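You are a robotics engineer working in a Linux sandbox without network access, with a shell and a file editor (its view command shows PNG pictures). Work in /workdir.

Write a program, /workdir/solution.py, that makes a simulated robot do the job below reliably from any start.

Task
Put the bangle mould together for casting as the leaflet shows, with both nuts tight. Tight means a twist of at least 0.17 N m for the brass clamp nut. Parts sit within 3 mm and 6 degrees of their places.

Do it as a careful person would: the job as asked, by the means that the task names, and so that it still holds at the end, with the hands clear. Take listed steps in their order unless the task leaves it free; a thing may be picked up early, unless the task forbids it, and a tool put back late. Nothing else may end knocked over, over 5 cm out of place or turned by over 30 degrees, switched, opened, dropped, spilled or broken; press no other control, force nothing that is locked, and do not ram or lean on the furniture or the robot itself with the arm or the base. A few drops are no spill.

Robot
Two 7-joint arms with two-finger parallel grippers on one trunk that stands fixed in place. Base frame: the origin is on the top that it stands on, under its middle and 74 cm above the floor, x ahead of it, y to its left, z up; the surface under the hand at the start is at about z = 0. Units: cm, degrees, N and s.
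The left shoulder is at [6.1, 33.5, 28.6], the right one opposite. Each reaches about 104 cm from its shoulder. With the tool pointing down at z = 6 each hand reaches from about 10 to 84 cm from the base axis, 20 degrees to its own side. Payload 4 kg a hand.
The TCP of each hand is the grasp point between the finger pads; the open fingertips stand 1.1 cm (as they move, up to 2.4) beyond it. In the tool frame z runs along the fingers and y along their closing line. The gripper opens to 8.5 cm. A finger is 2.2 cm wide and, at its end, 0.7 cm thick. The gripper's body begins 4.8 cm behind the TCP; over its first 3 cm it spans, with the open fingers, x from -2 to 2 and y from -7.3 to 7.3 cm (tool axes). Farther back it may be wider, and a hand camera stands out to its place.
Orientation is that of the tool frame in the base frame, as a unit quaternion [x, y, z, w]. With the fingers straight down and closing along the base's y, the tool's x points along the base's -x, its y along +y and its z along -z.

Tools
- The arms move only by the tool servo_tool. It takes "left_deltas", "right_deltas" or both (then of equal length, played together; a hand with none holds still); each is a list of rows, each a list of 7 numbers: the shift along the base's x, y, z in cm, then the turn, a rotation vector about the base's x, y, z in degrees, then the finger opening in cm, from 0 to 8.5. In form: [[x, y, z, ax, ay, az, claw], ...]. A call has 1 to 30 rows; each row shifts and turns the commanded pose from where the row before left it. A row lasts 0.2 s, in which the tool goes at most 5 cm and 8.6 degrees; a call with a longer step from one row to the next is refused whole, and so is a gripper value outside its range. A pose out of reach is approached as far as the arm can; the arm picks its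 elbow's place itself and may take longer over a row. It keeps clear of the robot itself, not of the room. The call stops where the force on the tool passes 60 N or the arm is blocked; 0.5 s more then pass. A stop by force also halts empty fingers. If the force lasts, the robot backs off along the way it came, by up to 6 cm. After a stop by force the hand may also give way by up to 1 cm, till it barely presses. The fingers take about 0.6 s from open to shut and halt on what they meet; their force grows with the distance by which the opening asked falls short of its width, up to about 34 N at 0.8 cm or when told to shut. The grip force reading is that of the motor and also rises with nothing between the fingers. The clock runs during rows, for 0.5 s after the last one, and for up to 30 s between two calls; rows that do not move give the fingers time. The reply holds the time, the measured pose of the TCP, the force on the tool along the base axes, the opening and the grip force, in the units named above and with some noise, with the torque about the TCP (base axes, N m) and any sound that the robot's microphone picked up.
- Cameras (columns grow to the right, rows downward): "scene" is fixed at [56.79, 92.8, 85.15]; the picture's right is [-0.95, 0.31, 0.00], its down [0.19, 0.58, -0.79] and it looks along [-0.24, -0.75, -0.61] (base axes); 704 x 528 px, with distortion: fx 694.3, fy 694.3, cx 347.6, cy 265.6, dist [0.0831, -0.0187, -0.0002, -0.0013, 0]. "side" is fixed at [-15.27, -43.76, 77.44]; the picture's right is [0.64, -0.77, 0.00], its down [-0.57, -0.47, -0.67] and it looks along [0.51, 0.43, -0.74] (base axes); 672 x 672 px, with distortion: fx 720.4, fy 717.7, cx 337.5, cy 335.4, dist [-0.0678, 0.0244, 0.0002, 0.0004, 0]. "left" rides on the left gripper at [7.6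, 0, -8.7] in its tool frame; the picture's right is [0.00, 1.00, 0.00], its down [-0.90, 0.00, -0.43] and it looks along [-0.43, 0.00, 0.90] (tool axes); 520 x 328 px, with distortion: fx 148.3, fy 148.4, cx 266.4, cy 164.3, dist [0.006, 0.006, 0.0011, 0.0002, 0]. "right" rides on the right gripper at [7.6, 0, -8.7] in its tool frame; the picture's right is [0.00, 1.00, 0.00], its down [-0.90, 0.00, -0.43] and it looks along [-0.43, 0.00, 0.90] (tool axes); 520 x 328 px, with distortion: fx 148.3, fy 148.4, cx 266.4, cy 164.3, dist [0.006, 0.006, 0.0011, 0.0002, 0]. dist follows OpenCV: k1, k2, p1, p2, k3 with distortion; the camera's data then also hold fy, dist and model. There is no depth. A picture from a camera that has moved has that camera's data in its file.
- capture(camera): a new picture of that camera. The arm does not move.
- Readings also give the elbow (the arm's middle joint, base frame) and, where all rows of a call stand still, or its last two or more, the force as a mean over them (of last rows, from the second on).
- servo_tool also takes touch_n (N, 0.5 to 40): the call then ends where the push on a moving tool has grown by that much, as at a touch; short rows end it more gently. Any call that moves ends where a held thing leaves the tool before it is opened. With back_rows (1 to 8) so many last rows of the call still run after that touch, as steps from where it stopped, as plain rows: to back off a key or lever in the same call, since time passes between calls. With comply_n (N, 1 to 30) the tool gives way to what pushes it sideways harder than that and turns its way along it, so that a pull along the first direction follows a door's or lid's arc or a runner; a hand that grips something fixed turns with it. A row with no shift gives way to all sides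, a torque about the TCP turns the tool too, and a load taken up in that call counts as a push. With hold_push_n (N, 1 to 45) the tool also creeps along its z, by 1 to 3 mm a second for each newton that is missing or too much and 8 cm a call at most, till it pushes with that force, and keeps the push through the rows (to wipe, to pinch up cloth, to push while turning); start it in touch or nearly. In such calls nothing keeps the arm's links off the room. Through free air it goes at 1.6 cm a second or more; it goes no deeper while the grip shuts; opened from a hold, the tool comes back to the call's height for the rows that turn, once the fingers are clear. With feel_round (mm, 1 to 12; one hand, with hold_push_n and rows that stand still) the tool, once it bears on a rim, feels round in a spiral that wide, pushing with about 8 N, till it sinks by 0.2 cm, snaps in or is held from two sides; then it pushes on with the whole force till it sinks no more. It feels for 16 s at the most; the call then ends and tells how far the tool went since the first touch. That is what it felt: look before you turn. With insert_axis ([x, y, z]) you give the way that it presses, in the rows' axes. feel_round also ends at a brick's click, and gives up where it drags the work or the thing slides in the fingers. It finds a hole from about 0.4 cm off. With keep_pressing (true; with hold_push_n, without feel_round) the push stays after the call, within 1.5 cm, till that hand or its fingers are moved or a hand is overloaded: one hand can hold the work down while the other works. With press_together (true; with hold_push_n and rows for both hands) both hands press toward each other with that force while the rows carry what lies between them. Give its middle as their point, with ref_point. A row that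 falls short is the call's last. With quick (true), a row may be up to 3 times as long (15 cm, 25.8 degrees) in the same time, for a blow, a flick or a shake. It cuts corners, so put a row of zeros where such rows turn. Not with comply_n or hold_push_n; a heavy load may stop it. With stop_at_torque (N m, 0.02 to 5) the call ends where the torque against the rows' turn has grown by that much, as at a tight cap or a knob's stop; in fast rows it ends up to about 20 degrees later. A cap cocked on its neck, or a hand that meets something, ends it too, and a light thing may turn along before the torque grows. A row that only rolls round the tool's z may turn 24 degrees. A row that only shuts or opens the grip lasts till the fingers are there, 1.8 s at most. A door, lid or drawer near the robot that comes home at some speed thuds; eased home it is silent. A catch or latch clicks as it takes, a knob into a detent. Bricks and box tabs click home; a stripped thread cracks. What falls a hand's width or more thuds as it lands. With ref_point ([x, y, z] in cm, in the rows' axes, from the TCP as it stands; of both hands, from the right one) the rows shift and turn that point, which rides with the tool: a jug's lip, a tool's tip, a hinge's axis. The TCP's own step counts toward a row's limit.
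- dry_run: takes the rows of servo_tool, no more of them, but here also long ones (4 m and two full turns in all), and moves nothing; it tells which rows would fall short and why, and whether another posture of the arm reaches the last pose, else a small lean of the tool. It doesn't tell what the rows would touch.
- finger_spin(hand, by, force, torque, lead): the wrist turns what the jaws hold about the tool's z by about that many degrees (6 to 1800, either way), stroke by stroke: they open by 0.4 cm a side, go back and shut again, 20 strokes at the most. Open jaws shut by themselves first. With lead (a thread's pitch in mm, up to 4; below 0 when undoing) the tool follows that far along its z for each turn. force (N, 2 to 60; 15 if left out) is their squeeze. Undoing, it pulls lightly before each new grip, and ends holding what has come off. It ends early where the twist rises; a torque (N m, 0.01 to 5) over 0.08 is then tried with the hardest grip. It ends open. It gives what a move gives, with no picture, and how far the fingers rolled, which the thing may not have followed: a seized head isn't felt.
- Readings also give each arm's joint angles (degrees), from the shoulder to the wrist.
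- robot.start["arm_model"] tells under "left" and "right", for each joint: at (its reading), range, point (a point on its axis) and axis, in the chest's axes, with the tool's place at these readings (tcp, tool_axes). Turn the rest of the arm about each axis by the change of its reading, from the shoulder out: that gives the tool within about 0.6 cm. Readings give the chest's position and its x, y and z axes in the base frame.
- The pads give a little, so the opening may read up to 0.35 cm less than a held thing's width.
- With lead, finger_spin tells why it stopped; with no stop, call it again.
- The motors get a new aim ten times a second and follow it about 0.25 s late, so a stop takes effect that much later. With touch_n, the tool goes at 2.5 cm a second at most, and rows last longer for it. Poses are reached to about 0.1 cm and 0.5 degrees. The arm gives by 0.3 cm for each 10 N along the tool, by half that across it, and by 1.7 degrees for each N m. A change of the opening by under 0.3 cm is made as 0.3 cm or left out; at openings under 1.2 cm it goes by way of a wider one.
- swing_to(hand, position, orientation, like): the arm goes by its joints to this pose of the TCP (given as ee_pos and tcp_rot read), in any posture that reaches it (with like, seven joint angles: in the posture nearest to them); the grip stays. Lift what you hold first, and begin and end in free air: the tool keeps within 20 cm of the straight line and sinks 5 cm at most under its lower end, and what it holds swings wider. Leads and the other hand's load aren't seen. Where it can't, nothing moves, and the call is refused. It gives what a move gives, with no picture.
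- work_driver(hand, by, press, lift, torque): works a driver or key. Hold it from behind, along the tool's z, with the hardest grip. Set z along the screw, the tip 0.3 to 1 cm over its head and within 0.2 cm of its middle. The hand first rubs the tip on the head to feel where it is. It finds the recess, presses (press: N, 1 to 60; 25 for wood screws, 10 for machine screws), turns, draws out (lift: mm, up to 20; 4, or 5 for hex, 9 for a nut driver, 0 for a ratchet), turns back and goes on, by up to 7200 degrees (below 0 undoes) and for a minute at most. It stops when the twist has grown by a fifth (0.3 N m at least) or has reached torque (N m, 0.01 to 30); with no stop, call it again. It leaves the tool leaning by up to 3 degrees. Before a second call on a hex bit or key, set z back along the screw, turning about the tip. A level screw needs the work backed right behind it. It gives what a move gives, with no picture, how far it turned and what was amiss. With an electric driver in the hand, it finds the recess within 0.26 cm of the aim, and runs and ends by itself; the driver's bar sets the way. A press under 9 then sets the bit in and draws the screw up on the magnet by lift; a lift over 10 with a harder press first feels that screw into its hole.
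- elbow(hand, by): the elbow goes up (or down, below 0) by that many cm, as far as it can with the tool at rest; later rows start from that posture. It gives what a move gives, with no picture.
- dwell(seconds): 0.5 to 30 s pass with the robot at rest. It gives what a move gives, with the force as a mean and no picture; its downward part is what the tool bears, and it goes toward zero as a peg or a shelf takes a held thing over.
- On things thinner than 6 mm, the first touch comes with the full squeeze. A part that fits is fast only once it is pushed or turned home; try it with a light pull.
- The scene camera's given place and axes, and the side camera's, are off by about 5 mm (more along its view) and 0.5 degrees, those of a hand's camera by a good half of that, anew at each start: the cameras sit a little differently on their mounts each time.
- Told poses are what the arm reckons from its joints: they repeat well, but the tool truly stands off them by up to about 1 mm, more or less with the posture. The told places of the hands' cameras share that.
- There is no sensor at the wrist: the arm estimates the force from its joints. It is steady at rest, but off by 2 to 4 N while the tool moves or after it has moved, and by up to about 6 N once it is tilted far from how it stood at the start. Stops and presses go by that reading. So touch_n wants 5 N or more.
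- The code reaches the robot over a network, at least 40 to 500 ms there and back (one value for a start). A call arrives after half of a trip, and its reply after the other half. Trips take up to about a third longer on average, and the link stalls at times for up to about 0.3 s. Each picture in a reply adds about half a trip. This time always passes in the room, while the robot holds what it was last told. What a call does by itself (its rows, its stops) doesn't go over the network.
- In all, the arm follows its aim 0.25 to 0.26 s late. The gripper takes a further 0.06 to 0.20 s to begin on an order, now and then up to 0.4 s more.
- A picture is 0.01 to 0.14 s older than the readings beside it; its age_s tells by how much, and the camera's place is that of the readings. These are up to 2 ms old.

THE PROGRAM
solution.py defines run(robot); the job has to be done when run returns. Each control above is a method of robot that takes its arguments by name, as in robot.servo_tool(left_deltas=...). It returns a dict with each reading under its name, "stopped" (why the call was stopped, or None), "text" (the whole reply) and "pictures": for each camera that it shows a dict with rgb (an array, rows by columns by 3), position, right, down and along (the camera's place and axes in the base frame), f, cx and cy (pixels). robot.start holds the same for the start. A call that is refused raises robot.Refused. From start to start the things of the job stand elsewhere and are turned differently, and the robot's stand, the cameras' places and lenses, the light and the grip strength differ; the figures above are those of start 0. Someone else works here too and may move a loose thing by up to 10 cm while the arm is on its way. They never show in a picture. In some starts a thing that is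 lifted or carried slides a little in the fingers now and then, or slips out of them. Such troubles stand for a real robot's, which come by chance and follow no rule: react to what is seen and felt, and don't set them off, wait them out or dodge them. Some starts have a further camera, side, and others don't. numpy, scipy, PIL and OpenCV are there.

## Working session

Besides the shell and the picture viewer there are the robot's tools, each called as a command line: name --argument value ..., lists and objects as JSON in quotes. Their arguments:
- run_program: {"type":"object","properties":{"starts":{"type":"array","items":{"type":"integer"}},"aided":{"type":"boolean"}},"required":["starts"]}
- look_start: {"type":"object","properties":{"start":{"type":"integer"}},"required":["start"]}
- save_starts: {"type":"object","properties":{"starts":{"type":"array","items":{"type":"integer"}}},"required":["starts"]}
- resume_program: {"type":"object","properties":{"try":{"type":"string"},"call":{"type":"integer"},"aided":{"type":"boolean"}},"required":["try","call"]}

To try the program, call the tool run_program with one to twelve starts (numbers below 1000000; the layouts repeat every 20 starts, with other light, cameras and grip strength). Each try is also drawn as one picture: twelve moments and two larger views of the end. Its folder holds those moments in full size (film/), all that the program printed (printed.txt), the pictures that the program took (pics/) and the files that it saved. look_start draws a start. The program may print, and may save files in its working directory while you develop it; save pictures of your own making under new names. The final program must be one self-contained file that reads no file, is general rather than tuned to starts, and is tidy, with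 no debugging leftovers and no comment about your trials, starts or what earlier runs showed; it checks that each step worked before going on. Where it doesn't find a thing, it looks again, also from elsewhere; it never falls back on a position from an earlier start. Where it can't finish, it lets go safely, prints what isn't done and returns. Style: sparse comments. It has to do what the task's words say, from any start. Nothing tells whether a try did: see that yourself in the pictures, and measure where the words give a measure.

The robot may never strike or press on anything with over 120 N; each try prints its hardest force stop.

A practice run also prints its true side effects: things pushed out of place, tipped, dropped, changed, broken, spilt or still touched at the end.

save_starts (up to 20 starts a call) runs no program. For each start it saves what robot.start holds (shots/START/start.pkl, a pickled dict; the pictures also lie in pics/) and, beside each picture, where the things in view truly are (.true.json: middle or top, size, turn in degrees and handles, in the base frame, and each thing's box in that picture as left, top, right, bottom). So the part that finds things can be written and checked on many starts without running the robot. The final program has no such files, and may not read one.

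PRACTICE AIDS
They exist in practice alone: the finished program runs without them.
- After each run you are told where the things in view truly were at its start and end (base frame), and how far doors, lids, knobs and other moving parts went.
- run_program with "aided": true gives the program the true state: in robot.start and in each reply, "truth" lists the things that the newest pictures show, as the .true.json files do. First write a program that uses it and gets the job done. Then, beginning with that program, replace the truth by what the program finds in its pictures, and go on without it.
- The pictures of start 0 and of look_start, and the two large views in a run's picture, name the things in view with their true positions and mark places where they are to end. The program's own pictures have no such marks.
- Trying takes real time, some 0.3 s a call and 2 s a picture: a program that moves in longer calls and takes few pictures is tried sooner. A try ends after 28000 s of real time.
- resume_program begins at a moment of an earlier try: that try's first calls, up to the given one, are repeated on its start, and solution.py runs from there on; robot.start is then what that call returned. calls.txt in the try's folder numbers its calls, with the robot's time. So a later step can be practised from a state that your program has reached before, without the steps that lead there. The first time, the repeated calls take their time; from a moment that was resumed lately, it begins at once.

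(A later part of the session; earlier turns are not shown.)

```bash
cd /workdir && ls -la . src w runs && cat src/a_motion.py
```

```text
.:
total 68
drwxr-xr-x  8 agent agent  4096 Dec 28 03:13 .
drwxr-xr-x 22 root  root   4096 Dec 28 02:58 ..
drwxr-xr-x  2 agent agent  4096 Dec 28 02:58 pics
drwxr-xr-x 25 agent agent  4096 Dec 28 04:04 runs
drwxr-xr-x 22 agent agent  4096 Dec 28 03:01 shots
-rw-r--r--  1 agent agent 33353 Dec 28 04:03 solution.py
drwxr-xr-x  2 agent agent  4096 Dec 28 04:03 src
drwxr-xr-x  3 agent agent  4096 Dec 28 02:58 start0
drwxr-xr-x  2 agent agent  4096 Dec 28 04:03 w

runs:
total 100
drwxr-xr-x 25 agent agent 4096 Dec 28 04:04 .
drwxr-xr-x  8 agent agent 4096 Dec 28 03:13 ..
drwxr-xr-x  3 agent agent 4096 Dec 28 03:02 002_start14
drwxr-xr-x  4 agent agent 4096 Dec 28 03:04 003_start0
drwxr-xr-x  4 agent agent 4096 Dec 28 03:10 004_start0
drwxr-xr-x  4 agent agent 4096 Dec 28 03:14 005_start14
drwxr-xr-x  4 agent agent 4096 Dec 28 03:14 005_start3
drwxr-xr-x  4 agent agent 4096 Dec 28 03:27 006_start7
drwxr-xr-x  4 agent agent 4096 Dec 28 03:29 007_start7
drwxr-xr-x  4 agent agent 4096 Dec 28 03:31 008_start7
drwxr-xr-x  4 agent agent 4096 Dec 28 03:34 009_start7
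drwxr-xr-x  4 agent agent 4096 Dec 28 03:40 010_start7
drwxr-xr-x  4 agent agent 4096 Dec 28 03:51 011_start7
drwxr-xr-x  4 agent agent 4096 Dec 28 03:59 012_start7
drwxr-xr-x  4 agent agent 4096 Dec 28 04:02 013_start7
drwxr-xr-x  4 agent agent 4096 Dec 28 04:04 014_start20
drwxr-xr-x  4 agent agent 4096 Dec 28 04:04 014_start21
drwxr-xr-x  4 agent agent 4096 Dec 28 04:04 014_start22
drwxr-xr-x  4 agent agent 4096 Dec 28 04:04 014_start23
drwxr-xr-x  4 agent agent 4096 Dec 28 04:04 014_start24
drwxr-xr-x  4 agent agent 4096 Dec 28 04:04 014_start25
drwxr-xr-x  4 agent agent 4096 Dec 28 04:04 014_start26
drwxr-xr-x  4 agent agent 4096 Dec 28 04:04 014_start27
drwxr-xr-x  4 agent agent 4096 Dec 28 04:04 014_start28
drwxr-xr-x  4 agent agent 4096 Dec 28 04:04 014_start29

src:
total 44
drwxr-xr-x 2 agent agent  4096 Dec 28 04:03 .
drwxr-xr-x 8 agent agent  4096 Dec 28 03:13 ..
-rw-r--r-- 1 agent agent  8148 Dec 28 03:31 a_motion.py
-rw-r--r-- 1 agent agent 11400 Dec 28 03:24 b_vision.py
-rw-r--r-- 1 agent agent  5327 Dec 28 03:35 c_parts.py
-rw-r--r-- 1 agent agent  6539 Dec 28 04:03 d_plan.py

w:
total 20744
drwxr-xr-x 2 agent agent    4096 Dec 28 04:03 .
drwxr-xr-x 8 agent agent    4096 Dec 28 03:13 ..
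-rw-r--r-- 1 agent agent 1605816 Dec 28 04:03 a.png
-rw-r--r-- 1 agent agent 1417640 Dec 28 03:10 b.png
-rw-r--r-- 1 agent agent 4364439 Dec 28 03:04 c.png
-rw-r--r-- 1 agent agent    1530 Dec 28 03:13 dbg.py
-rw-r--r-- 1 agent agent    3620 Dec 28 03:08 head.py
-rw-r--r-- 1 agent agent   38541 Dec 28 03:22 layouts.pkl
-rw-r--r-- 1 agent agent     293 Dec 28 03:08 m003.pkl
-rw-r--r-- 1 agent agent 2985741 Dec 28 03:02 m_scene0.png
-rw-r--r-- 1 agent agent 3016283 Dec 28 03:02 m_scene1.png
-rw-r--r-- 1 agent agent 3747338 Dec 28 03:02 m_side0.png
-rw-r--r-- 1 agent agent 3919422 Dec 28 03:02 m_side1.png
-rw-r--r-- 1 agent agent     846 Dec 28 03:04 mont.py
-rw-r--r-- 1 agent agent    3834 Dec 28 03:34 off.py
-rwxr-xr-x 1 agent agent     286 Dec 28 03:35 p.sh
-rw-r--r-- 1 agent agent     281 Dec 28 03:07 t1.py
-rw-r--r-- 1 agent agent    1069 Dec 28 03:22 t10.py
-rw-r--r-- 1 agent agent    1971 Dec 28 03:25 t11.py
-rw-r--r-- 1 agent agent     428 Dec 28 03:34 t12.py
-rw-r--r-- 1 agent agent     106 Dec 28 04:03 t13.py
-rw-r--r-- 1 agent agent    1921 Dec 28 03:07 t2.py
-rw-r--r-- 1 agent agent     223 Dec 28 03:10 t3.py
-rw-r--r-- 1 agent agent    2008 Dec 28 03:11 t4.py
-rw-r--r-- 1 agent agent     954 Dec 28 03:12 t5.py
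-rw-r--r-- 1 agent agent     305 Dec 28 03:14 t6.py
-rw-r--r-- 1 agent agent     725 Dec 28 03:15 t7.py
-rw-r--r-- 1 agent agent    1273 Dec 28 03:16 t8.py
-rw-r--r-- 1 agent agent    2679 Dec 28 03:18 t9.py
-rw-r--r-- 1 agent agent     644 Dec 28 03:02 tab.py
-rw-r--r-- 1 agent agent    5380 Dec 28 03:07 vis.py
-rw-r--r-- 1 agent agent    1647 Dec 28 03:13 x3.py
-rw-r--r-- 1 agent agent    7328 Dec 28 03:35 x4.py
-rw-r--r-- 1 agent agent     989 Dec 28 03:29 x5.py
-rw-r--r-- 1 agent agent     736 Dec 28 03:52 x6.py
-rw-r--r-- 1 agent agent    7032 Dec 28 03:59 x7.py
-rw-r--r-- 1 agent agent     409 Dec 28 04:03 x8.py
import copy

import cv2
import numpy as np
from scipy.ndimage import gaussian_filter1d
from scipy.spatial.transform import Rotation as Rot

UP = np.array([0.0, 0.0, 1.0])


class Trouble(Exception):
    """A step did not work out."""


# ---------------------------------------------------------------- geometry

def wrap(angle):
    return (angle + 180.0) % 360.0 - 180.0


def unit(v):
    return v / np.maximum(np.linalg.norm(v, axis=-1, keepdims=True), 1e-9)


def heading(angle):
    return np.array([np.cos(np.radians(angle)), np.sin(np.radians(angle)), 0.0])


def bearing(v):
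    return np.degrees(np.arctan2(v[1], v[0]))


def turn(vector):
    return Rot.from_rotvec(np.radians(vector)).as_matrix()


def frame(yaw, lean):
    """Tool axes: fingers down, camera looking along yaw, tips swung that way by lean."""
    cy, sy, cl, sl = (f(np.radians(a)) for a in (yaw, lean) for f in (np.cos, np.sin))
    x = np.stack([-cy * cl, -sy * cl, -sl], -1)
    y = np.stack([-sy, cy, 0 * cy], -1)
    z = np.stack([cy * sl, sy * sl, -cl], -1)
    return np.stack([x, y, z], -1)


def tip_reach(opening):
    """How far the fingertips stand beyond the TCP."""
    return np.sqrt(5.72 ** 2 - (opening / 2 - 0.55) ** 2) - 3.26


def strain(joints):
    """How awkward rows of joint angles are; inf past the safe limits."""
    used = abs(joints) / [150, 110, 165, 142, 150, 112, 162]
    cost = (used ** 8).sum(1) + abs(joints[:, 2]) / 25 + abs(joints[:, 4]) / 90
    return np.where((used.max(1) > 1) | (joints[:, 3] < 30), np.inf, cost)


def raised(pose, by):
    return np.asarray(pose, float) + [0, 0, by, 0, 0]


# ---------------------------------------------------------------- arms

class Arm:
    """One arm. A pose is (x, y, z, yaw, lean)."""

    def __init__(self, robot, side):
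        self.robot, self.side = robot, side
        self.sign = 1 if side == 'left' else -1
        model, chest = robot.start['arm_model'][side], np.array(robot.start['chest position'])
        self.zero = np.array(model['at'])
        self.points, self.axes = np.array(model['point']) + chest, unit(np.array(model['axis']))
        self.tcp = np.array(model['tcp']) + chest
        self.tool = Rot.from_matrix(np.array(model['tool_axes']).T).as_matrix()
        self.shoulder = self.points[0] * [1, 1, 0]
        self.claw, self.load = 8.5, None
        self.mount, self.calibrated = np.zeros(6), False
        self.read(robot.start)
        self.aim = self.pose

    def read(self, reply):
        def get(name):
            return np.array(reply[f'{self.side}_{name}'], float)
        self.p, self.R = get('ee_pos'), Rot.from_quat(get('tcp_rot')).as_matrix()
        self.joints, self.force, self.torque = get('joint angles'), get('contact_force'), get('wrist_torque')
        self.opening, self.squeeze = float(get('gripper_width')), float(get('grip_force'))
        yaw = wrap(bearing(self.R[:, 1]) - 90)
        lean = np.degrees(np.arctan2(self.R[:, 2] @ heading(yaw), -self.R[2, 2]))
        self.pose = np.r_[self.p, yaw, lean]
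        return reply

    def chain(self, joints):
        """TCP, tool axes, joint points and joint axes for rows of joint angles."""
        R, t = np.tile(np.eye(3), (len(joints), 1, 1)), np.zeros((len(joints), 3))
        points, axes = [], []
        for point, axis, change in zip(self.points, self.axes, (joints - self.zero).T):
            points.append(R @ point + t)
            axes.append(R @ axis)
            R = R @ turn(change[:, None] * axis)
            t = points[-1] - R @ point
        return R @ self.tcp + t, R @ self.tool, np.stack(points, 1), np.stack(axes, 1)

    def advance(self, joints, poses, free=1.0):
        """One least-motion step of the joints toward the poses, as the arm itself takes it."""
        p, R, points, axes = self.chain(joints)
        wanted = frame(poses[:, 3], poses[:, 4])
        error = np.c_[poses[:, :3] - p, 30 * Rot.from_matrix(wanted @ R.transpose(0, 2, 1)).as_rotvec()]
        J = np.concatenate([np.cross(axes, p[:, None] - points), 30 * axes], 2) * np.reshape(free, (-1, 1))
        step = np.degrees(J @ np.linalg.solve(J.transpose(0, 2, 1) @ J + np.eye(6), error[..., None]))[..., 0]
        return joints + step / np.maximum(1, abs(step).max(1, keepdims=True) / 25)

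    def reach(self, poses, joints):
        """Joint angles for the poses, near the given ones and with the same swivel of the elbow."""
        poses = np.atleast_2d(poses)
        joints = np.broadcast_to(joints, (len(poses), 7))
        for _ in range(16):
            joints = self.advance(joints, poses, [1, 1, 0, 1, 1, 1, 1])
        p, R = self.chain(joints)[:2]
        miss = abs(p - poses[:, :3]).max(1) + 30 * abs(R - frame(poses[:, 3], poses[:, 4])).max((1, 2))
        return np.where(miss[:, None] < 0.3, wrap(joints), 180.0)

    def postures(self, poses):
        """Six postures for each pose: three swivels of the elbow and the wrist either way round."""
        poses = np.repeat(poses, 3, 0)
        toward = bearing((poses[:, :3] - 31 * frame(poses[:, 3], poses[:, 4])[:, :, 2] - self.shoulder).T)
        joints = np.tile([[0.0, 20, swivel, 115, 0, 45, 0] for swivel in (0, 25, -25)], (len(poses) // 3, 1))
        joints[:, 0], joints[:, 6] = -self.sign * toward, 180 - self.sign * (poses[:, 3] - toward)
        joints = self.reach(poses, joints)
        return np.stack([joints, wrap(joints * [1, 1, 1, 1, 1, -1, 1] + [0, 0, 0, 0, 180, 0, 180])], 1).reshape(-1, 7)

    def swing(self, pose, joints):
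        orientation = Rot.from_matrix(frame(pose[3], pose[4])).as_quat().tolist()
        try:
            reply = self.robot.swing_to(hand=self.side, position=pose[:3].tolist(), orientation=orientation,
                                        like=joints.tolist())
        except self.robot.Refused as refusal:
            raise Trouble(f'the {self.side} arm refused a move: {refusal}') from None
        self.read(reply)
        self.aim = self.pose
        if reply['stopped'] or np.linalg.norm(self.p - pose[:3]) > 1:
            raise Trouble(f'the {self.side} arm did not get there')
        self.aim = np.array(pose, float)

    def play(self, rows, **options):
        """Run the rows; gives the reason if they were stopped."""
        stopped = None
        for first in range(0, len(rows), 30):
            chunk = np.array(rows[first:first + 30], float).tolist()
            stopped = self.read(self.robot.servo_tool(**{f'{self.side}_deltas': chunk}, **options))['stopped']
            if stopped:
                break
        self.aim = self.pose
        return stopped

    def move(self, pose, step, **options):
        """Go straight from the commanded pose to this one; gives the reason if that was stopped."""
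        span = np.r_[pose[:3] - self.aim[:3], wrap(pose[3:] - self.aim[3:])]
        count = int(max(np.linalg.norm(span[:3]) / step, np.linalg.norm(span[3:]) / 7)) + 1
        frames = frame(*np.linspace(self.aim[3:], self.aim[3:] + span[3:], count + 1).T)
        frames[0] = frames[0] if self.aim is not self.pose else self.R
        turns = Rot.from_matrix(frames[1:] @ frames[:-1].transpose(0, 2, 1)).as_rotvec(degrees=True)
        stopped = self.play([[*span[:3] / count, *by, self.claw] for by in turns] + self.still(1), **options)
        if not stopped and np.linalg.norm(self.p - pose[:3]) > 0.6:
            stopped = 'it fell short'
        if not stopped:
            self.aim = np.array(pose, float)
        return stopped

    def still(self, count):
        return [[0, 0, 0, 0, 0, 0, self.claw]] * count

    def go(self, pose, step=3.5, claw=None):
        """Move through free air."""
        self.claw = self.claw if claw is None else claw
        stopped = self.move(pose, step)
        if stopped:
            raise Trouble(f'the {self.side} arm was stopped: {stopped}')

    def lower(self, pose, step=0.4, touch=7):
        """Go down gently; tells whether nothing was in the way."""
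        return not self.move(pose, step, touch_n=touch)

    def grip(self, opening):
        self.claw, aim = float(np.clip(opening, 0, 8.5)), self.aim
        if not self.play(self.still(3)):
            self.aim = aim
```

```bash
cd /workdir && cat src/b_vision.py
```

```text
# ---------------------------------------------------------------- cameras

CAMERA_AT = np.array([7.62, 0.0, -8.65])
CAMERA_AXES = turn([0, -25.5, 0]) @ turn([0, 0, 90])


def box(xs, ys, zs):
    return np.array([(x, y, z) for x in xs for y in ys for z in zs], float)


class View:
    """A picture of a hand camera, with the tool's pose when it was taken."""

    def __init__(self, arm, picture):
        self.arm, self.tool_p, self.opening = arm, arm.p, arm.opening
        told = np.array([picture[k] for k in ('right', 'down', 'along')], float).T
        self.tool_R = Rot.from_matrix(told @ CAMERA_AXES.T).as_matrix()
        self.rgb = np.asarray(picture['rgb'], np.float32)
        self.focal = np.array([picture['f'], picture.get('fy', picture['f'])], float)
        self.centre = np.array([picture['cx'], picture['cy']], float)
        self.dist = np.array(picture.get('dist', np.zeros(5)), float)
        self.clear = ~self.hand()

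    def camera(self, mount=None):
        mount = self.arm.mount if mount is None else mount
        return (self.tool_p + self.tool_R @ (CAMERA_AT + mount[:3]), self.tool_R @ turn(mount[3:]) @ CAMERA_AXES)

    def project(self, points, mount=None):
        eye, axes = self.camera(mount)
        local = (points - eye) @ axes
        flat = np.clip(local[..., :2] / np.maximum(local[..., 2:], 0.01), -4, 4)
        x, y, (k1, k2, p1, p2, k3) = flat[..., 0], flat[..., 1], self.dist
        r = x * x + y * y
        return self.centre + self.focal * np.stack([x * k + 2 * p1 * x * y + p2 * (r + 2 * x * x),
                                                    y * k + 2 * p2 * x * y + p1 * (r + 2 * y * y)], -1)

    def at_height(self, pixels, z):
        flat = cv2.undistortPoints(((np.reshape(pixels, (-1, 1, 2)) - self.centre) / self.focal),
                                   np.eye(3), self.dist)[:, 0]
        eye, axes = self.camera()
        rays = np.c_[flat, np.ones(len(flat))] @ axes.T
        return eye + rays * ((z - eye[2]) / np.minimum(rays[:, 2], -0.01))[:, None]

    def paint(self, hulls, grow=0):
        mask = np.zeros(self.rgb.shape[:2], np.uint8)
        for hull in hulls:
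            pixels = np.round(self.project(hull) * 8).astype(np.int32)
            cv2.fillConvexPoly(mask, cv2.convexHull(pixels), 1, shift=3)
        return cv2.dilate(mask, cv2.getStructuringElement(cv2.MORPH_ELLIPSE, (2 * grow + 1,) * 2)) > 0

    def without(self, parts):
        """This view, less what the parts cover."""
        view = copy.copy(self)
        view.clear = self.clear & ~self.paint([hull for part in parts for hull in part.hulls()], 2)
        return view

    def hand(self):
        """Where the gripper covers the picture."""
        half, tip = self.opening / 2, tip_reach(self.opening)
        hulls = [box((-2, 2), (-4, 4), (-8, -4.9))]
        for s in (-1, 1):
            hulls += [np.r_[box((-1.1, 1.1), (s * half, s * (half + 0.7)), (tip,)),
                            box((-1.1, 1.1), (s * half, s * (half + 1.45)), (tip - 0.8, tip - 3.8))],
                      np.r_[box((-1.4, 1.4), (s * half, s * (half + 2.4)), (tip - 3.9,)),
                            box((-2, 2), (s * 0.5, s * 7.3), (-7.5,))]]
        hulls = [self.tool_p + hull @ self.tool_R.T for hull in hulls]
        return self.paint(hulls, 2 if self.arm.calibrated else 14)

    def sample(self, image, pixels):
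        pixels = np.asarray(pixels, np.float32)
        grid = pixels.reshape(-1, 1, 2) if pixels.ndim == 2 else pixels
        values = cv2.remap(image.astype(np.float32), grid, None, cv2.INTER_LINEAR)
        return values.reshape(pixels.shape[:-1] + image.shape[2:])

    def edges(self, points, tangents, reach, channels):
        """The picture's edges next to the projected points: places, normals and which were found."""
        pixels = self.project(points)
        along = unit(self.project(points + 0.01 * tangents) - pixels)
        normals = along[:, ::-1] * [1, -1]
        offsets = np.arange(-reach - 2, reach + 2.01, 0.25)
        lines = pixels[:, None] + normals[:, None] * offsets[:, None]
        profile = np.mean([self.sample(self.rgb, lines + k * along[:, None]) for k in (-0.7, 0, 0.7)], 0)
        slope = 4 * np.linalg.norm(gaussian_filter1d(profile @ channels.T, 2.5, axis=1, order=1), axis=2)
        open_ = self.sample(self.clear, lines) > 0.99
        peak = (slope >= np.roll(slope, 1, 1)) & (slope > np.roll(slope, -1, 1)) & (abs(offsets) <= reach) & open_
        row, best = np.arange(len(pixels)), (peak * slope * np.exp(-(offsets / reach) ** 2)).argmax(1)
        before, top, after = slope[row, best - 1], slope[row, best], slope[row, best + 1]
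        shift = offsets[best] + 0.125 * (before - after) / np.minimum(before - 2 * top + after, -1e-6)
        seen = self.sample(self.clear, pixels) > 0.99
        return pixels + normals * shift[:, None], normals, seen & peak[row, best] & (top > 4), seen


# ---------------------------------------------------------------- shapes

def line(a, b, trim=0.25):
    a, b = np.array(a, float), np.array(b, float)
    length = np.linalg.norm(b - a)
    steps = np.linspace(trim, length - trim, max(2, int(length / 0.35)))
    return a + unit(b - a) * steps[:, None], np.tile(unit(b - a), (len(steps), 1))


def arc(centre, radius, count, start=0, end=360):
    angles = np.radians(start + (end - start) * (np.arange(count) + 0.5) / count)
    c, s = np.cos(angles), np.sin(angles)
    return centre + radius * np.c_[c, s, 0 * c], np.c_[-s, c, 0 * c]


def joined(curves):
    return tuple(np.concatenate(part) for part in zip(*curves))


def rectangle(a, b, z):
    corners = [(a, -b, z), (a, b, z), (-a, b, z), (-a, -b, z)]
    return [line(corners[i - 1], corners[i], 0.4) for i in range(4)]


class Flat:
    """A part that is known by the edges of its top face."""

    def __init__(self, curves, channels=np.eye(3)):
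        self.points, self.tangents = joined(curves)
        self.channels = np.array(channels, float)

    def outline(self, eye):
        return self.points, self.tangents


class Turned:
    """A part that is round about its z, from (radius, z) pairs; rings are edges on top faces."""

    def __init__(self, profile, rings=(), channels=np.eye(3)):
        self.channels = np.array(channels, float)
        self.radii, self.levels = np.array(profile, float).T
        self.rings, self.height = rings, self.levels[-1]

    def covers(self, eye, points, before=False):
        """Whether the sight lines through the points meet the part."""
        rays = unit(points - eye)
        span = np.hypot(self.height, 2 * self.radii.max())
        depth = np.linspace(-span, -0.15 if before else span, 160)
        path = points[:, None] + rays[:, None] * depth[:, None]
        radius = np.interp(path[..., 2], self.levels, self.radii, left=-1, right=-1)
        return (np.hypot(path[..., 0], path[..., 1]) < radius).any(1)

    def outline(self, eye):
        curves = [arc([0, 0, z], r, int(14 + 14 * r)) for r, z in zip(self.radii, self.levels)]
        for r0, z0, r1, z1 in zip(self.radii, self.levels, self.radii[1:], self.levels[1:]):
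            if z1 - z0 > 0.3:
                cosine = (r0 + (r1 - r0) * (eye[2] - z0) / (z1 - z0)) / max(np.hypot(*eye[:2]), 1e-6)
                for side in (-1, 1) if abs(cosine) < 0.98 else ():
                    out = heading(bearing(eye) + side * np.degrees(np.arccos(cosine)))
                    a, b = r0 * out + z0 * UP, r1 * out + z1 * UP
                    steps = np.linspace(0.15, 0.85, int((z1 - z0) / 0.2) + 1)[:, None]
                    curves.append((a + (b - a) * steps, np.tile(unit(b - a), (len(steps), 1))))
        points, tangents = joined(curves)
        across = 0.05 * unit(np.cross(tangents, points - eye))
        keep = ~(self.covers(eye, points + across) & self.covers(eye, points - across))
        curves = [(points[keep], tangents[keep])]
        for r, z in self.rings:
            if unit(eye - z * UP)[2] > 0.45:
                points, tangents = arc([0, 0, z], r, int(14 + 14 * r))
                keep = ~self.covers(eye, points + 0.02 * UP, before=True)
                curves.append((points[keep], tangents[keep]))
        return joined(curves)


class Body:
    """A shape at a pose, with the freedom (cm, degrees, along the given axes) that a fit leaves it."""

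    def __init__(self, shape, p, R, freedom=(2, 2, 0, 0, 0, 20), axes=None):
        self.shape, self.p, self.R = shape, np.array(p, float), np.array(R, float)
        self.freedom, self.axes = np.array(freedom, float), np.eye(3) if axes is None else axes
        self.pivot, self.match, self.seen = np.zeros(3), 0.0, 0.0

    @property
    def yaw(self):
        return bearing(self.R[:, 0])

    def at(self, point):
        return self.p + np.asarray(point, float) @ self.R.T

    def moved(self, change):
        R = turn(self.axes @ change[3:]) @ self.R
        return self.at(self.pivot) + self.axes @ change[:3] - R @ self.pivot, R


def fit(bodies, views, reaches=(6, 4, 3, 2, 2), calibrate=False):
    """Shift the bodies (and the camera's mount) till their edges lie on those of the pictures."""
    arm = views[0].arm
    spread = np.concatenate([b.freedom for b in bodies] + [np.array([1, 1, 1, 0.5, 0.5, 0.5]) * calibrate])
    free, state, mount = np.flatnonzero(spread), np.zeros(len(spread)), arm.mount

    def misses(state, k, view, points, targets, normals):
        p, R = bodies[k].moved(state[6 * k:6 * k + 6])
        seen_from = view.arm.mount if view.arm is not arm else mount + state[-6:]
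        return ((view.project(p + points @ R.T, seen_from) - targets) * normals).sum(1)

    for reach in reaches:
        pairs, totals = [], np.zeros((len(bodies), 2))
        for k, body in enumerate(bodies):
            p, R = body.moved(state[6 * k:6 * k + 6])
            for view in views:
                points, tangents = body.shape.outline((view.camera()[0] - p) @ R)
                targets, normals, found, seen = view.edges(p + points @ R.T, tangents @ R.T, reach, body.shape.channels)
                totals[k] += seen.sum(), len(seen)
                if found.any():
                    pairs.append((k, view, points[found], targets[found], normals[found]))
        slopes = []
        for pair in pairs:
            base, slope = misses(state, *pair), np.zeros((len(pair[2]), len(state)))
            for i in free[(free // 6 == pair[0]) | (free >= len(state) - 6)]:
                slope[:, i] = (misses(state + 1e-3 * np.eye(len(state))[i], *pair) - base) / 1e-3
            slopes.append(slope[:, free])
        for _ in range(4 if pairs else 0):
            miss, slope = np.concatenate([misses(state, *pair) for pair in pairs]), np.concatenate(slopes)
            weight = 2 / (1 + (miss / max(0.35, reach / 5)) ** 2)
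            state[free] -= np.linalg.solve(slope.T @ (slope * weight[:, None]) + np.diag(spread[free] ** -2.0),
                                           slope.T @ (weight * miss) + state[free] / spread[free] ** 2)
        arm.mount = mount + state[-6:]
    hits = np.zeros(len(bodies))
    for pair in pairs:
        hits[pair[0]] += np.exp(-0.5 * (misses(state, *pair) / 0.6) ** 2).sum()
    for k, body in enumerate(bodies):
        body.p, body.R = body.moved(state[6 * k:6 * k + 6])
        body.match, body.seen = hits[k] / max(totals[k, 0], 8), totals[k, 0] / totals[k, 1]
```

```bash
cd /workdir && cat src/c_parts.py src/d_plan.py
```

```text
# ---------------------------------------------------------------- the parts, each with its origin at its foot

STUD, STUD_TOP, BASE_TOP, PLATE_TOP = 4.9, 5.0, 1.2, 4.0
VENT_PORT, CONE_PORT = np.array([0, -3.43, 0.8]), np.array([0, 3.45, 0.8])


def drum(radius, low, high, x=0.0):
    levels = np.linspace(low, high, int((high - low) / 0.8) + 2)
    return np.concatenate([arc([x, 0, z], radius, int(6 + 6 * radius))[0] for z in levels])


def slab(corners, low, high):
    edge = joined([line([*a, 0], [*b, 0], 0) for a, b in zip(corners, corners[1:] + corners[:1])])[0][::2]
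    edge = np.r_[edge, np.c_[corners, np.zeros(len(corners))]]
    return np.r_[edge + low * UP, edge + high * UP]


def block(x0, x1, y0, y1, low, high):
    return slab([(x0, y0), (x1, y0), (x1, y1), (x0, y1)], low, high)


class Kind:
    """A kind of part: its edges, its bulk as convex pieces, and where and how deep the fingers take it."""

    def __init__(self, name, shape, bulk, hold=(0, 0, 0), width=0.0, depth=0.0):
        self.name, self.shape, self.bulk, self.points = name, shape, bulk, np.concatenate(bulk)
        self.hold, self.width, self.depth = np.array(hold, float), width, depth
        self.round, self.opening = isinstance(shape, Turned), width + 2.0


SHELL_SIDE = [(0, 3.77), (0, 4.7), (4.4, 4.7), (5.8, 3.3), (5.8, 0)]

BASE = Kind('base', Flat(rectangle(7, 5.2, 1.05), channels=[[1, 0, -1]]),
            [block(-7, 7, -5.2, 5.2, 0, BASE_TOP)] + [drum(0.25, BASE_TOP, STUD_TOP, s * STUD) for s in (-1, 1)])
CORE = Kind('core', Turned([(3.12, 0), (3.12, 2), (0.76, 2.001), (0.76, 5.15), (0.65, 5.3)], [(3.12, 2)]),
            [np.r_[drum(3.15, 0, 2), drum(2, 2, 2)], drum(0.78, 2, 5.3)], (0, 0, 5.3), 1.55, 2.4)
SHELL = Kind('half shell',
             Flat([line((a[0], s * a[1], 2), (b[0], s * b[1], 2)) for s in (-1, 1)
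                   for a, b in zip(SHELL_SIDE, SHELL_SIDE[1:])]
                  + [arc([0, 0, 2], 3.77, 30, -86, 86), arc([STUD, 0, 2], 0.3, 10)]),
             [slab([(x, s * y) for x, y in piece], 0, 2) for s in (-1, 1)
              for piece in ([(0, 3.77), (0, 4.7), (4.4, 4.7), (2.3, 3)], [(2.3, 3), (4.4, 4.7), (5.8, 3.3), (5.8, 0), (3.77, 0)])],
             (4.7, 0, 2), 2.2, 0.8)
PLATE = Kind('plate',
             Flat(rectangle(5.8, 4.7, 0.8) + [arc([x, y, 0.8], r, 10) for x, y, r in (
                 (0, 0, 0.8), (STUD, 0, 0.3), (-STUD, 0, 0.3), (0, CONE_PORT[1], 0.36), (0, VENT_PORT[1], 0.22))]),
             [block(-5.8, 5.8, -4.7, 4.7, 0, 0.8)] + [block(x - 0.3, x + 0.3, -2.3, 2.3, 0.8, 2.2) for x in (-2.2, 2.2)],
             (0, 0, 2.2), 5.0, 1.1)
NUT = Kind('nut', Turned([(0.77, 0), (0.77, 1.38), (1.18, 1.4), (1.18, 2.5), (1.08, 2.6)], [(0.3, 2.6)]),
           [drum(0.77, 0, 1.4), drum(1.18, 1.4, 2.6)], (0, 0, 2.6), 2.36, 1.0)
VENT = Kind('vent tube', Turned([(0.2, 0), (0.24, 0.05), (0.24, 0.72), (0.6, 0.721), (0.6, 4)]),
            [drum(0.24, 0, 0.72), drum(0.6, 0.72, 4)], (0, 0, 4), 1.2, 1.7)
CONE = Kind('pouring cone', Turned([(0.36, 0), (0.41, 0.07), (0.41, 0.74), (0.76, 0.741), (0.76, 2), (1.51, 3.25),
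                                    (1.51, 4.2)], [(1.3, 4.2)]),
            [drum(0.41, 0, 0.74), drum(0.76, 0.74, 2), np.r_[drum(0.76, 2, 2), drum(1.51, 3.25, 4.2)]],
            (0, 0, 4.2), 3.02, 1.4)


class Part(Body):
    def __init__(self, kind, p, R):
        super().__init__(kind.shape, p, R)
        self.kind, self.fitted = kind, False

    @property
    def upright(self):
        return self.R[2, 2] > 0.9

    def hulls(self):
        return [self.at(piece) for piece in self.kind.bulk]

    def grips(self, yaws, lean):
        """Tool poses that take the part between the ends of the pads."""
        kind = self.kind
        point, depth = self.at(kind.hold), kind.depth
        if not self.upright:
            point = self.at(kind.hold - min(kind.depth / 1.7, 1.0) * UP)
            depth = min(1.1, point[2] - self.at(kind.points)[:, 2].min() - 0.15)
        R, side = frame(yaws, 0 * yaws + lean), 1.0 if lean > 0 else -1.0
        inward = side * frame(yaws, 0 * yaws)[:, :, 0] * max(0.0, 1.1 - 1.5 * np.sin(np.radians(abs(lean))))
        corner = point - depth * UP + inward
        return np.c_[corner - R @ [1.1 * side, 0, tip_reach(kind.width)], yaws, 0 * yaws + lean]


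def carrying(held_p, held_R, place, yaws):
    """Tool poses that stand a held part upright at the place."""
    leans = 0 * yaws + np.degrees(np.arctan2(-held_R[0, 2], -held_R[2, 2]))
    return np.c_[place - frame(yaws, leans) @ held_p, yaws, leans]


def yaw_for(held_R, part_yaw):
    """The tool's yaw that gives a held part this one."""
    lean = np.degrees(np.arctan2(-held_R[0, 2], -held_R[2, 2]))
    return part_yaw - bearing((frame(0.0, lean) @ held_R)[:, 0])


def hand_boxes(opening):
    """Lower and upper corners of boxes round one half of the hand, in its own axes; the pads come first."""
    half, tip = opening / 2, tip_reach(opening)
    return np.array([[(-1.1, half, tip - 0.8), (1.1, half + 1, tip)],
                     [(-1.1, half, tip - 3.8), (1.1, half + 1.45, tip - 0.8)],
                     [(-1.9, half, -4.8), (1.9, half + 2.6, tip - 3.8)],
                     [(-2, -1, -8.5), (2, 7.3, -3.5)],
                     [(6.8, -1, -12), (10.2, 2, -8.5)],
                     [(-5.8, -1, -19), (8.2, 5, -8.5)]])


# ---------------------------------------------------------------- getting about

class Bench:
    """The two arms and the parts between them."""

    def __init__(self, robot):
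        self.robot = robot
        self.arms = [Arm(robot, 'left'), Arm(robot, 'right')]
        self.parts, self.front, self.sides = [], 38.0, 46.0

    def other(self, arm):
        return self.arms[1 - self.arms.index(arm)]

    def rest(self, arm):
        pose = np.array([[28, 34 * arm.sign, 25, 180, 0]], float)
        return pose[0], arm.postures(pose)[0]

    def links(self, arm, joints):
        p, R, points, _ = arm.chain(joints)
        shoulder, elbow, wrist = points[:, 1:2], points[:, 3:4], points[:, 5:6]
        steps = np.linspace(0, 1, 5)[:, None]
        return np.concatenate([(shoulder + elbow) / 2, elbow + (wrist - elbow) * steps,
                               wrist + (p[:, None] - wrist) * steps[1:3] * 0.8], 1)

    def clearance(self, arm, joints, opening, skip=None, load=None):
        """The least gap that rows of joint angles leave to the parts and the room."""
        p, R = arm.chain(joints)[:2]
        boxes = hand_boxes(opening)
        corners = np.concatenate([box(b[:, 0], (b[1, 1], -b[1, 1]), b[:, 2]) for b in boxes])
        if load is not None:
            boxes = np.r_[boxes, [[load.min(0), [load[:, 0].max(), abs(load[:, 1]).max(), load[:, 2].max()]]]]
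        hand = p[:, None] + corners @ R.transpose(0, 2, 1)
        body = np.concatenate([hand, self.links(arm, joints)], 1)
        thick = np.r_[np.zeros(len(corners)), np.full(body.shape[1] - len(corners), 5.0)]
        x, y, z = body.transpose(2, 0, 1)
        idle = self.other(arm)
        pose, parked = self.rest(idle)
        beside = np.r_[self.links(idle, parked[None])[0], [pose[:3] + 4 * UP, pose[:3] + 10 * UP]]
        gaps = [0.9 * (self.front + np.minimum(z, 35) / 2 - x) - thick, self.sides - abs(y) - thick,
                np.hypot(x, y) - 10 - thick, (z - thick - 2)[:, 16:],
                np.hypot(hand[..., 0] - 6, abs(hand[..., 1]) - 33) - 6.5,
                np.linalg.norm(body[:, :, None] - beside, axis=3).min(2) - 10 - thick]
        near = [part.at(part.kind.points) for part in self.parts if part is not skip and part is not arm.load]
        if near:
            local = (np.concatenate(near) - p[:, None]) @ R
            local[..., 1] = abs(local[..., 1])
            for low, high in boxes:
                gaps.append(np.linalg.norm(local - np.clip(local, low, high), axis=2))
        return np.min([gap.min(1) for gap in gaps], 0)

    def choose(self, arm, poses, opening, skip=None, extra=0.0):
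        """The cost, pose and joint angles of the best of the poses."""
        joints = arm.postures(poses)
        cost = strain(joints) + np.repeat(np.broadcast_to(extra, len(poses)), 6)
        able = np.flatnonzero(np.isfinite(cost))
        if len(able):
            gap = self.clearance(arm, joints[able], opening, skip)
            cost[able] += np.where(gap < 0.1, np.inf, 3 * np.maximum(0, 1.5 - gap))
        best = cost.argmin()
        return cost[best], poses[best // 6], joints[best]

    def travel(self, arm, pose, joints):
        """Go up, swing over as low as is safe, and come down at the pose."""
        idle = self.other(arm)
        if not np.array_equal(pose, self.rest(arm)[0]):
            self.park(idle)
        load = None if arm.load is None else arm.held_p + arm.load.kind.points @ arm.held_R.T
        lowest = box((-1.1, 1.1), (0,), (2.5,)) if load is None else load
        ways = []
        for height in np.arange(9, 40, 1.0):
            ends = np.array([raised(end, max(0, height - end[2])) for end in (arm.aim, pose)])
            angles = arm.reach(ends, np.array([arm.joints, joints]))
            if abs(angles).max() < 175:
                path = np.linspace(*angles, 25)
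                p, R = arm.chain(path)[:2]
                gap = min(self.clearance(arm, path, arm.opening, load=load).min(), (p[:, 2] + lowest @ R[:, 2].T).min() - 5)
                ways.append((gap, ends, angles[1]))
                if gap > 1.5:
                    break
        gap, ends, joints = max(ways, key=lambda way: way[0], default=(-9, None, None))
        if gap < -3:
            raise Trouble(f'the {arm.side} arm has no clear way')
        if ends[0, 2] > arm.p[2] + 0.2:
            arm.go(ends[0])
        arm.swing(ends[1], joints)
        if ends[1, 2] > pose[2] + 0.2:
            arm.go(pose)

    def park(self, arm):
        pose, joints = self.rest(arm)
        if np.linalg.norm(arm.p - pose[:3]) > 2:
            self.travel(arm, pose, joints)

    def look(self, arm):
        return View(arm, self.robot.capture(camera=arm.side)['pictures'][arm.side])

    def plan(self, part, seats, arms):
        """The hand, grip and seat that serve best for carrying the part to one of the seats."""
        kind, best = part.kind, (np.inf,)
        every = np.arange(0, 360, 15.0)
        if not part.upright:
            yaws = bearing(part.R[:, 2]) + np.array([0.0, 180.0])
        else:
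            yaws = every if kind.round else part.yaw + np.array([90.0, 270.0])
        for lean in sorted(np.arange(-55, 56, 5.0), key=lambda lean: abs(lean + 0.1 + 40 * (not part.upright))):
            slant = abs(lean) / 8 + 2 * bool(lean) if part.upright else abs(lean + 40) / 15
            if slant > best[0] or (part.upright and abs(lean) > 40):
                break
            for arm in arms:
                for group in [yaws] if part.upright and kind.round else yaws[:, None]:
                    cost, grip, joints = self.choose(arm, part.grips(group, lean), kind.opening, part)
                    cost += max(0.0, -arm.sign * part.p[1]) / 4
                    R = frame(grip[3], grip[4])
                    held_p, held_R = (part.p - grip[:3]) @ R, R.T @ part.R
                    for seat in seats if cost + slant < best[0] else ():
                        total = cost + slant + self.landing(arm, part, held_p, held_R, seat)[0]
                        if total < best[0]:
                            best = (total, arm, grip, joints, seat)
        if len(best) == 1:
            raise Trouble(f'no hand can take the {kind.name} where it is')
        return best[1:]

    def landing(self, arm, part, held_p, held_R, seat):
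        yaws = np.arange(0, 360, 15.0) if part.kind.round else np.array([yaw_for(held_R, seat.yaw)])
        poses = carrying(held_p, held_R, seat.p + seat.short * UP, yaws)
        return self.choose(arm, poses, part.kind.width + 0.6, part)
```

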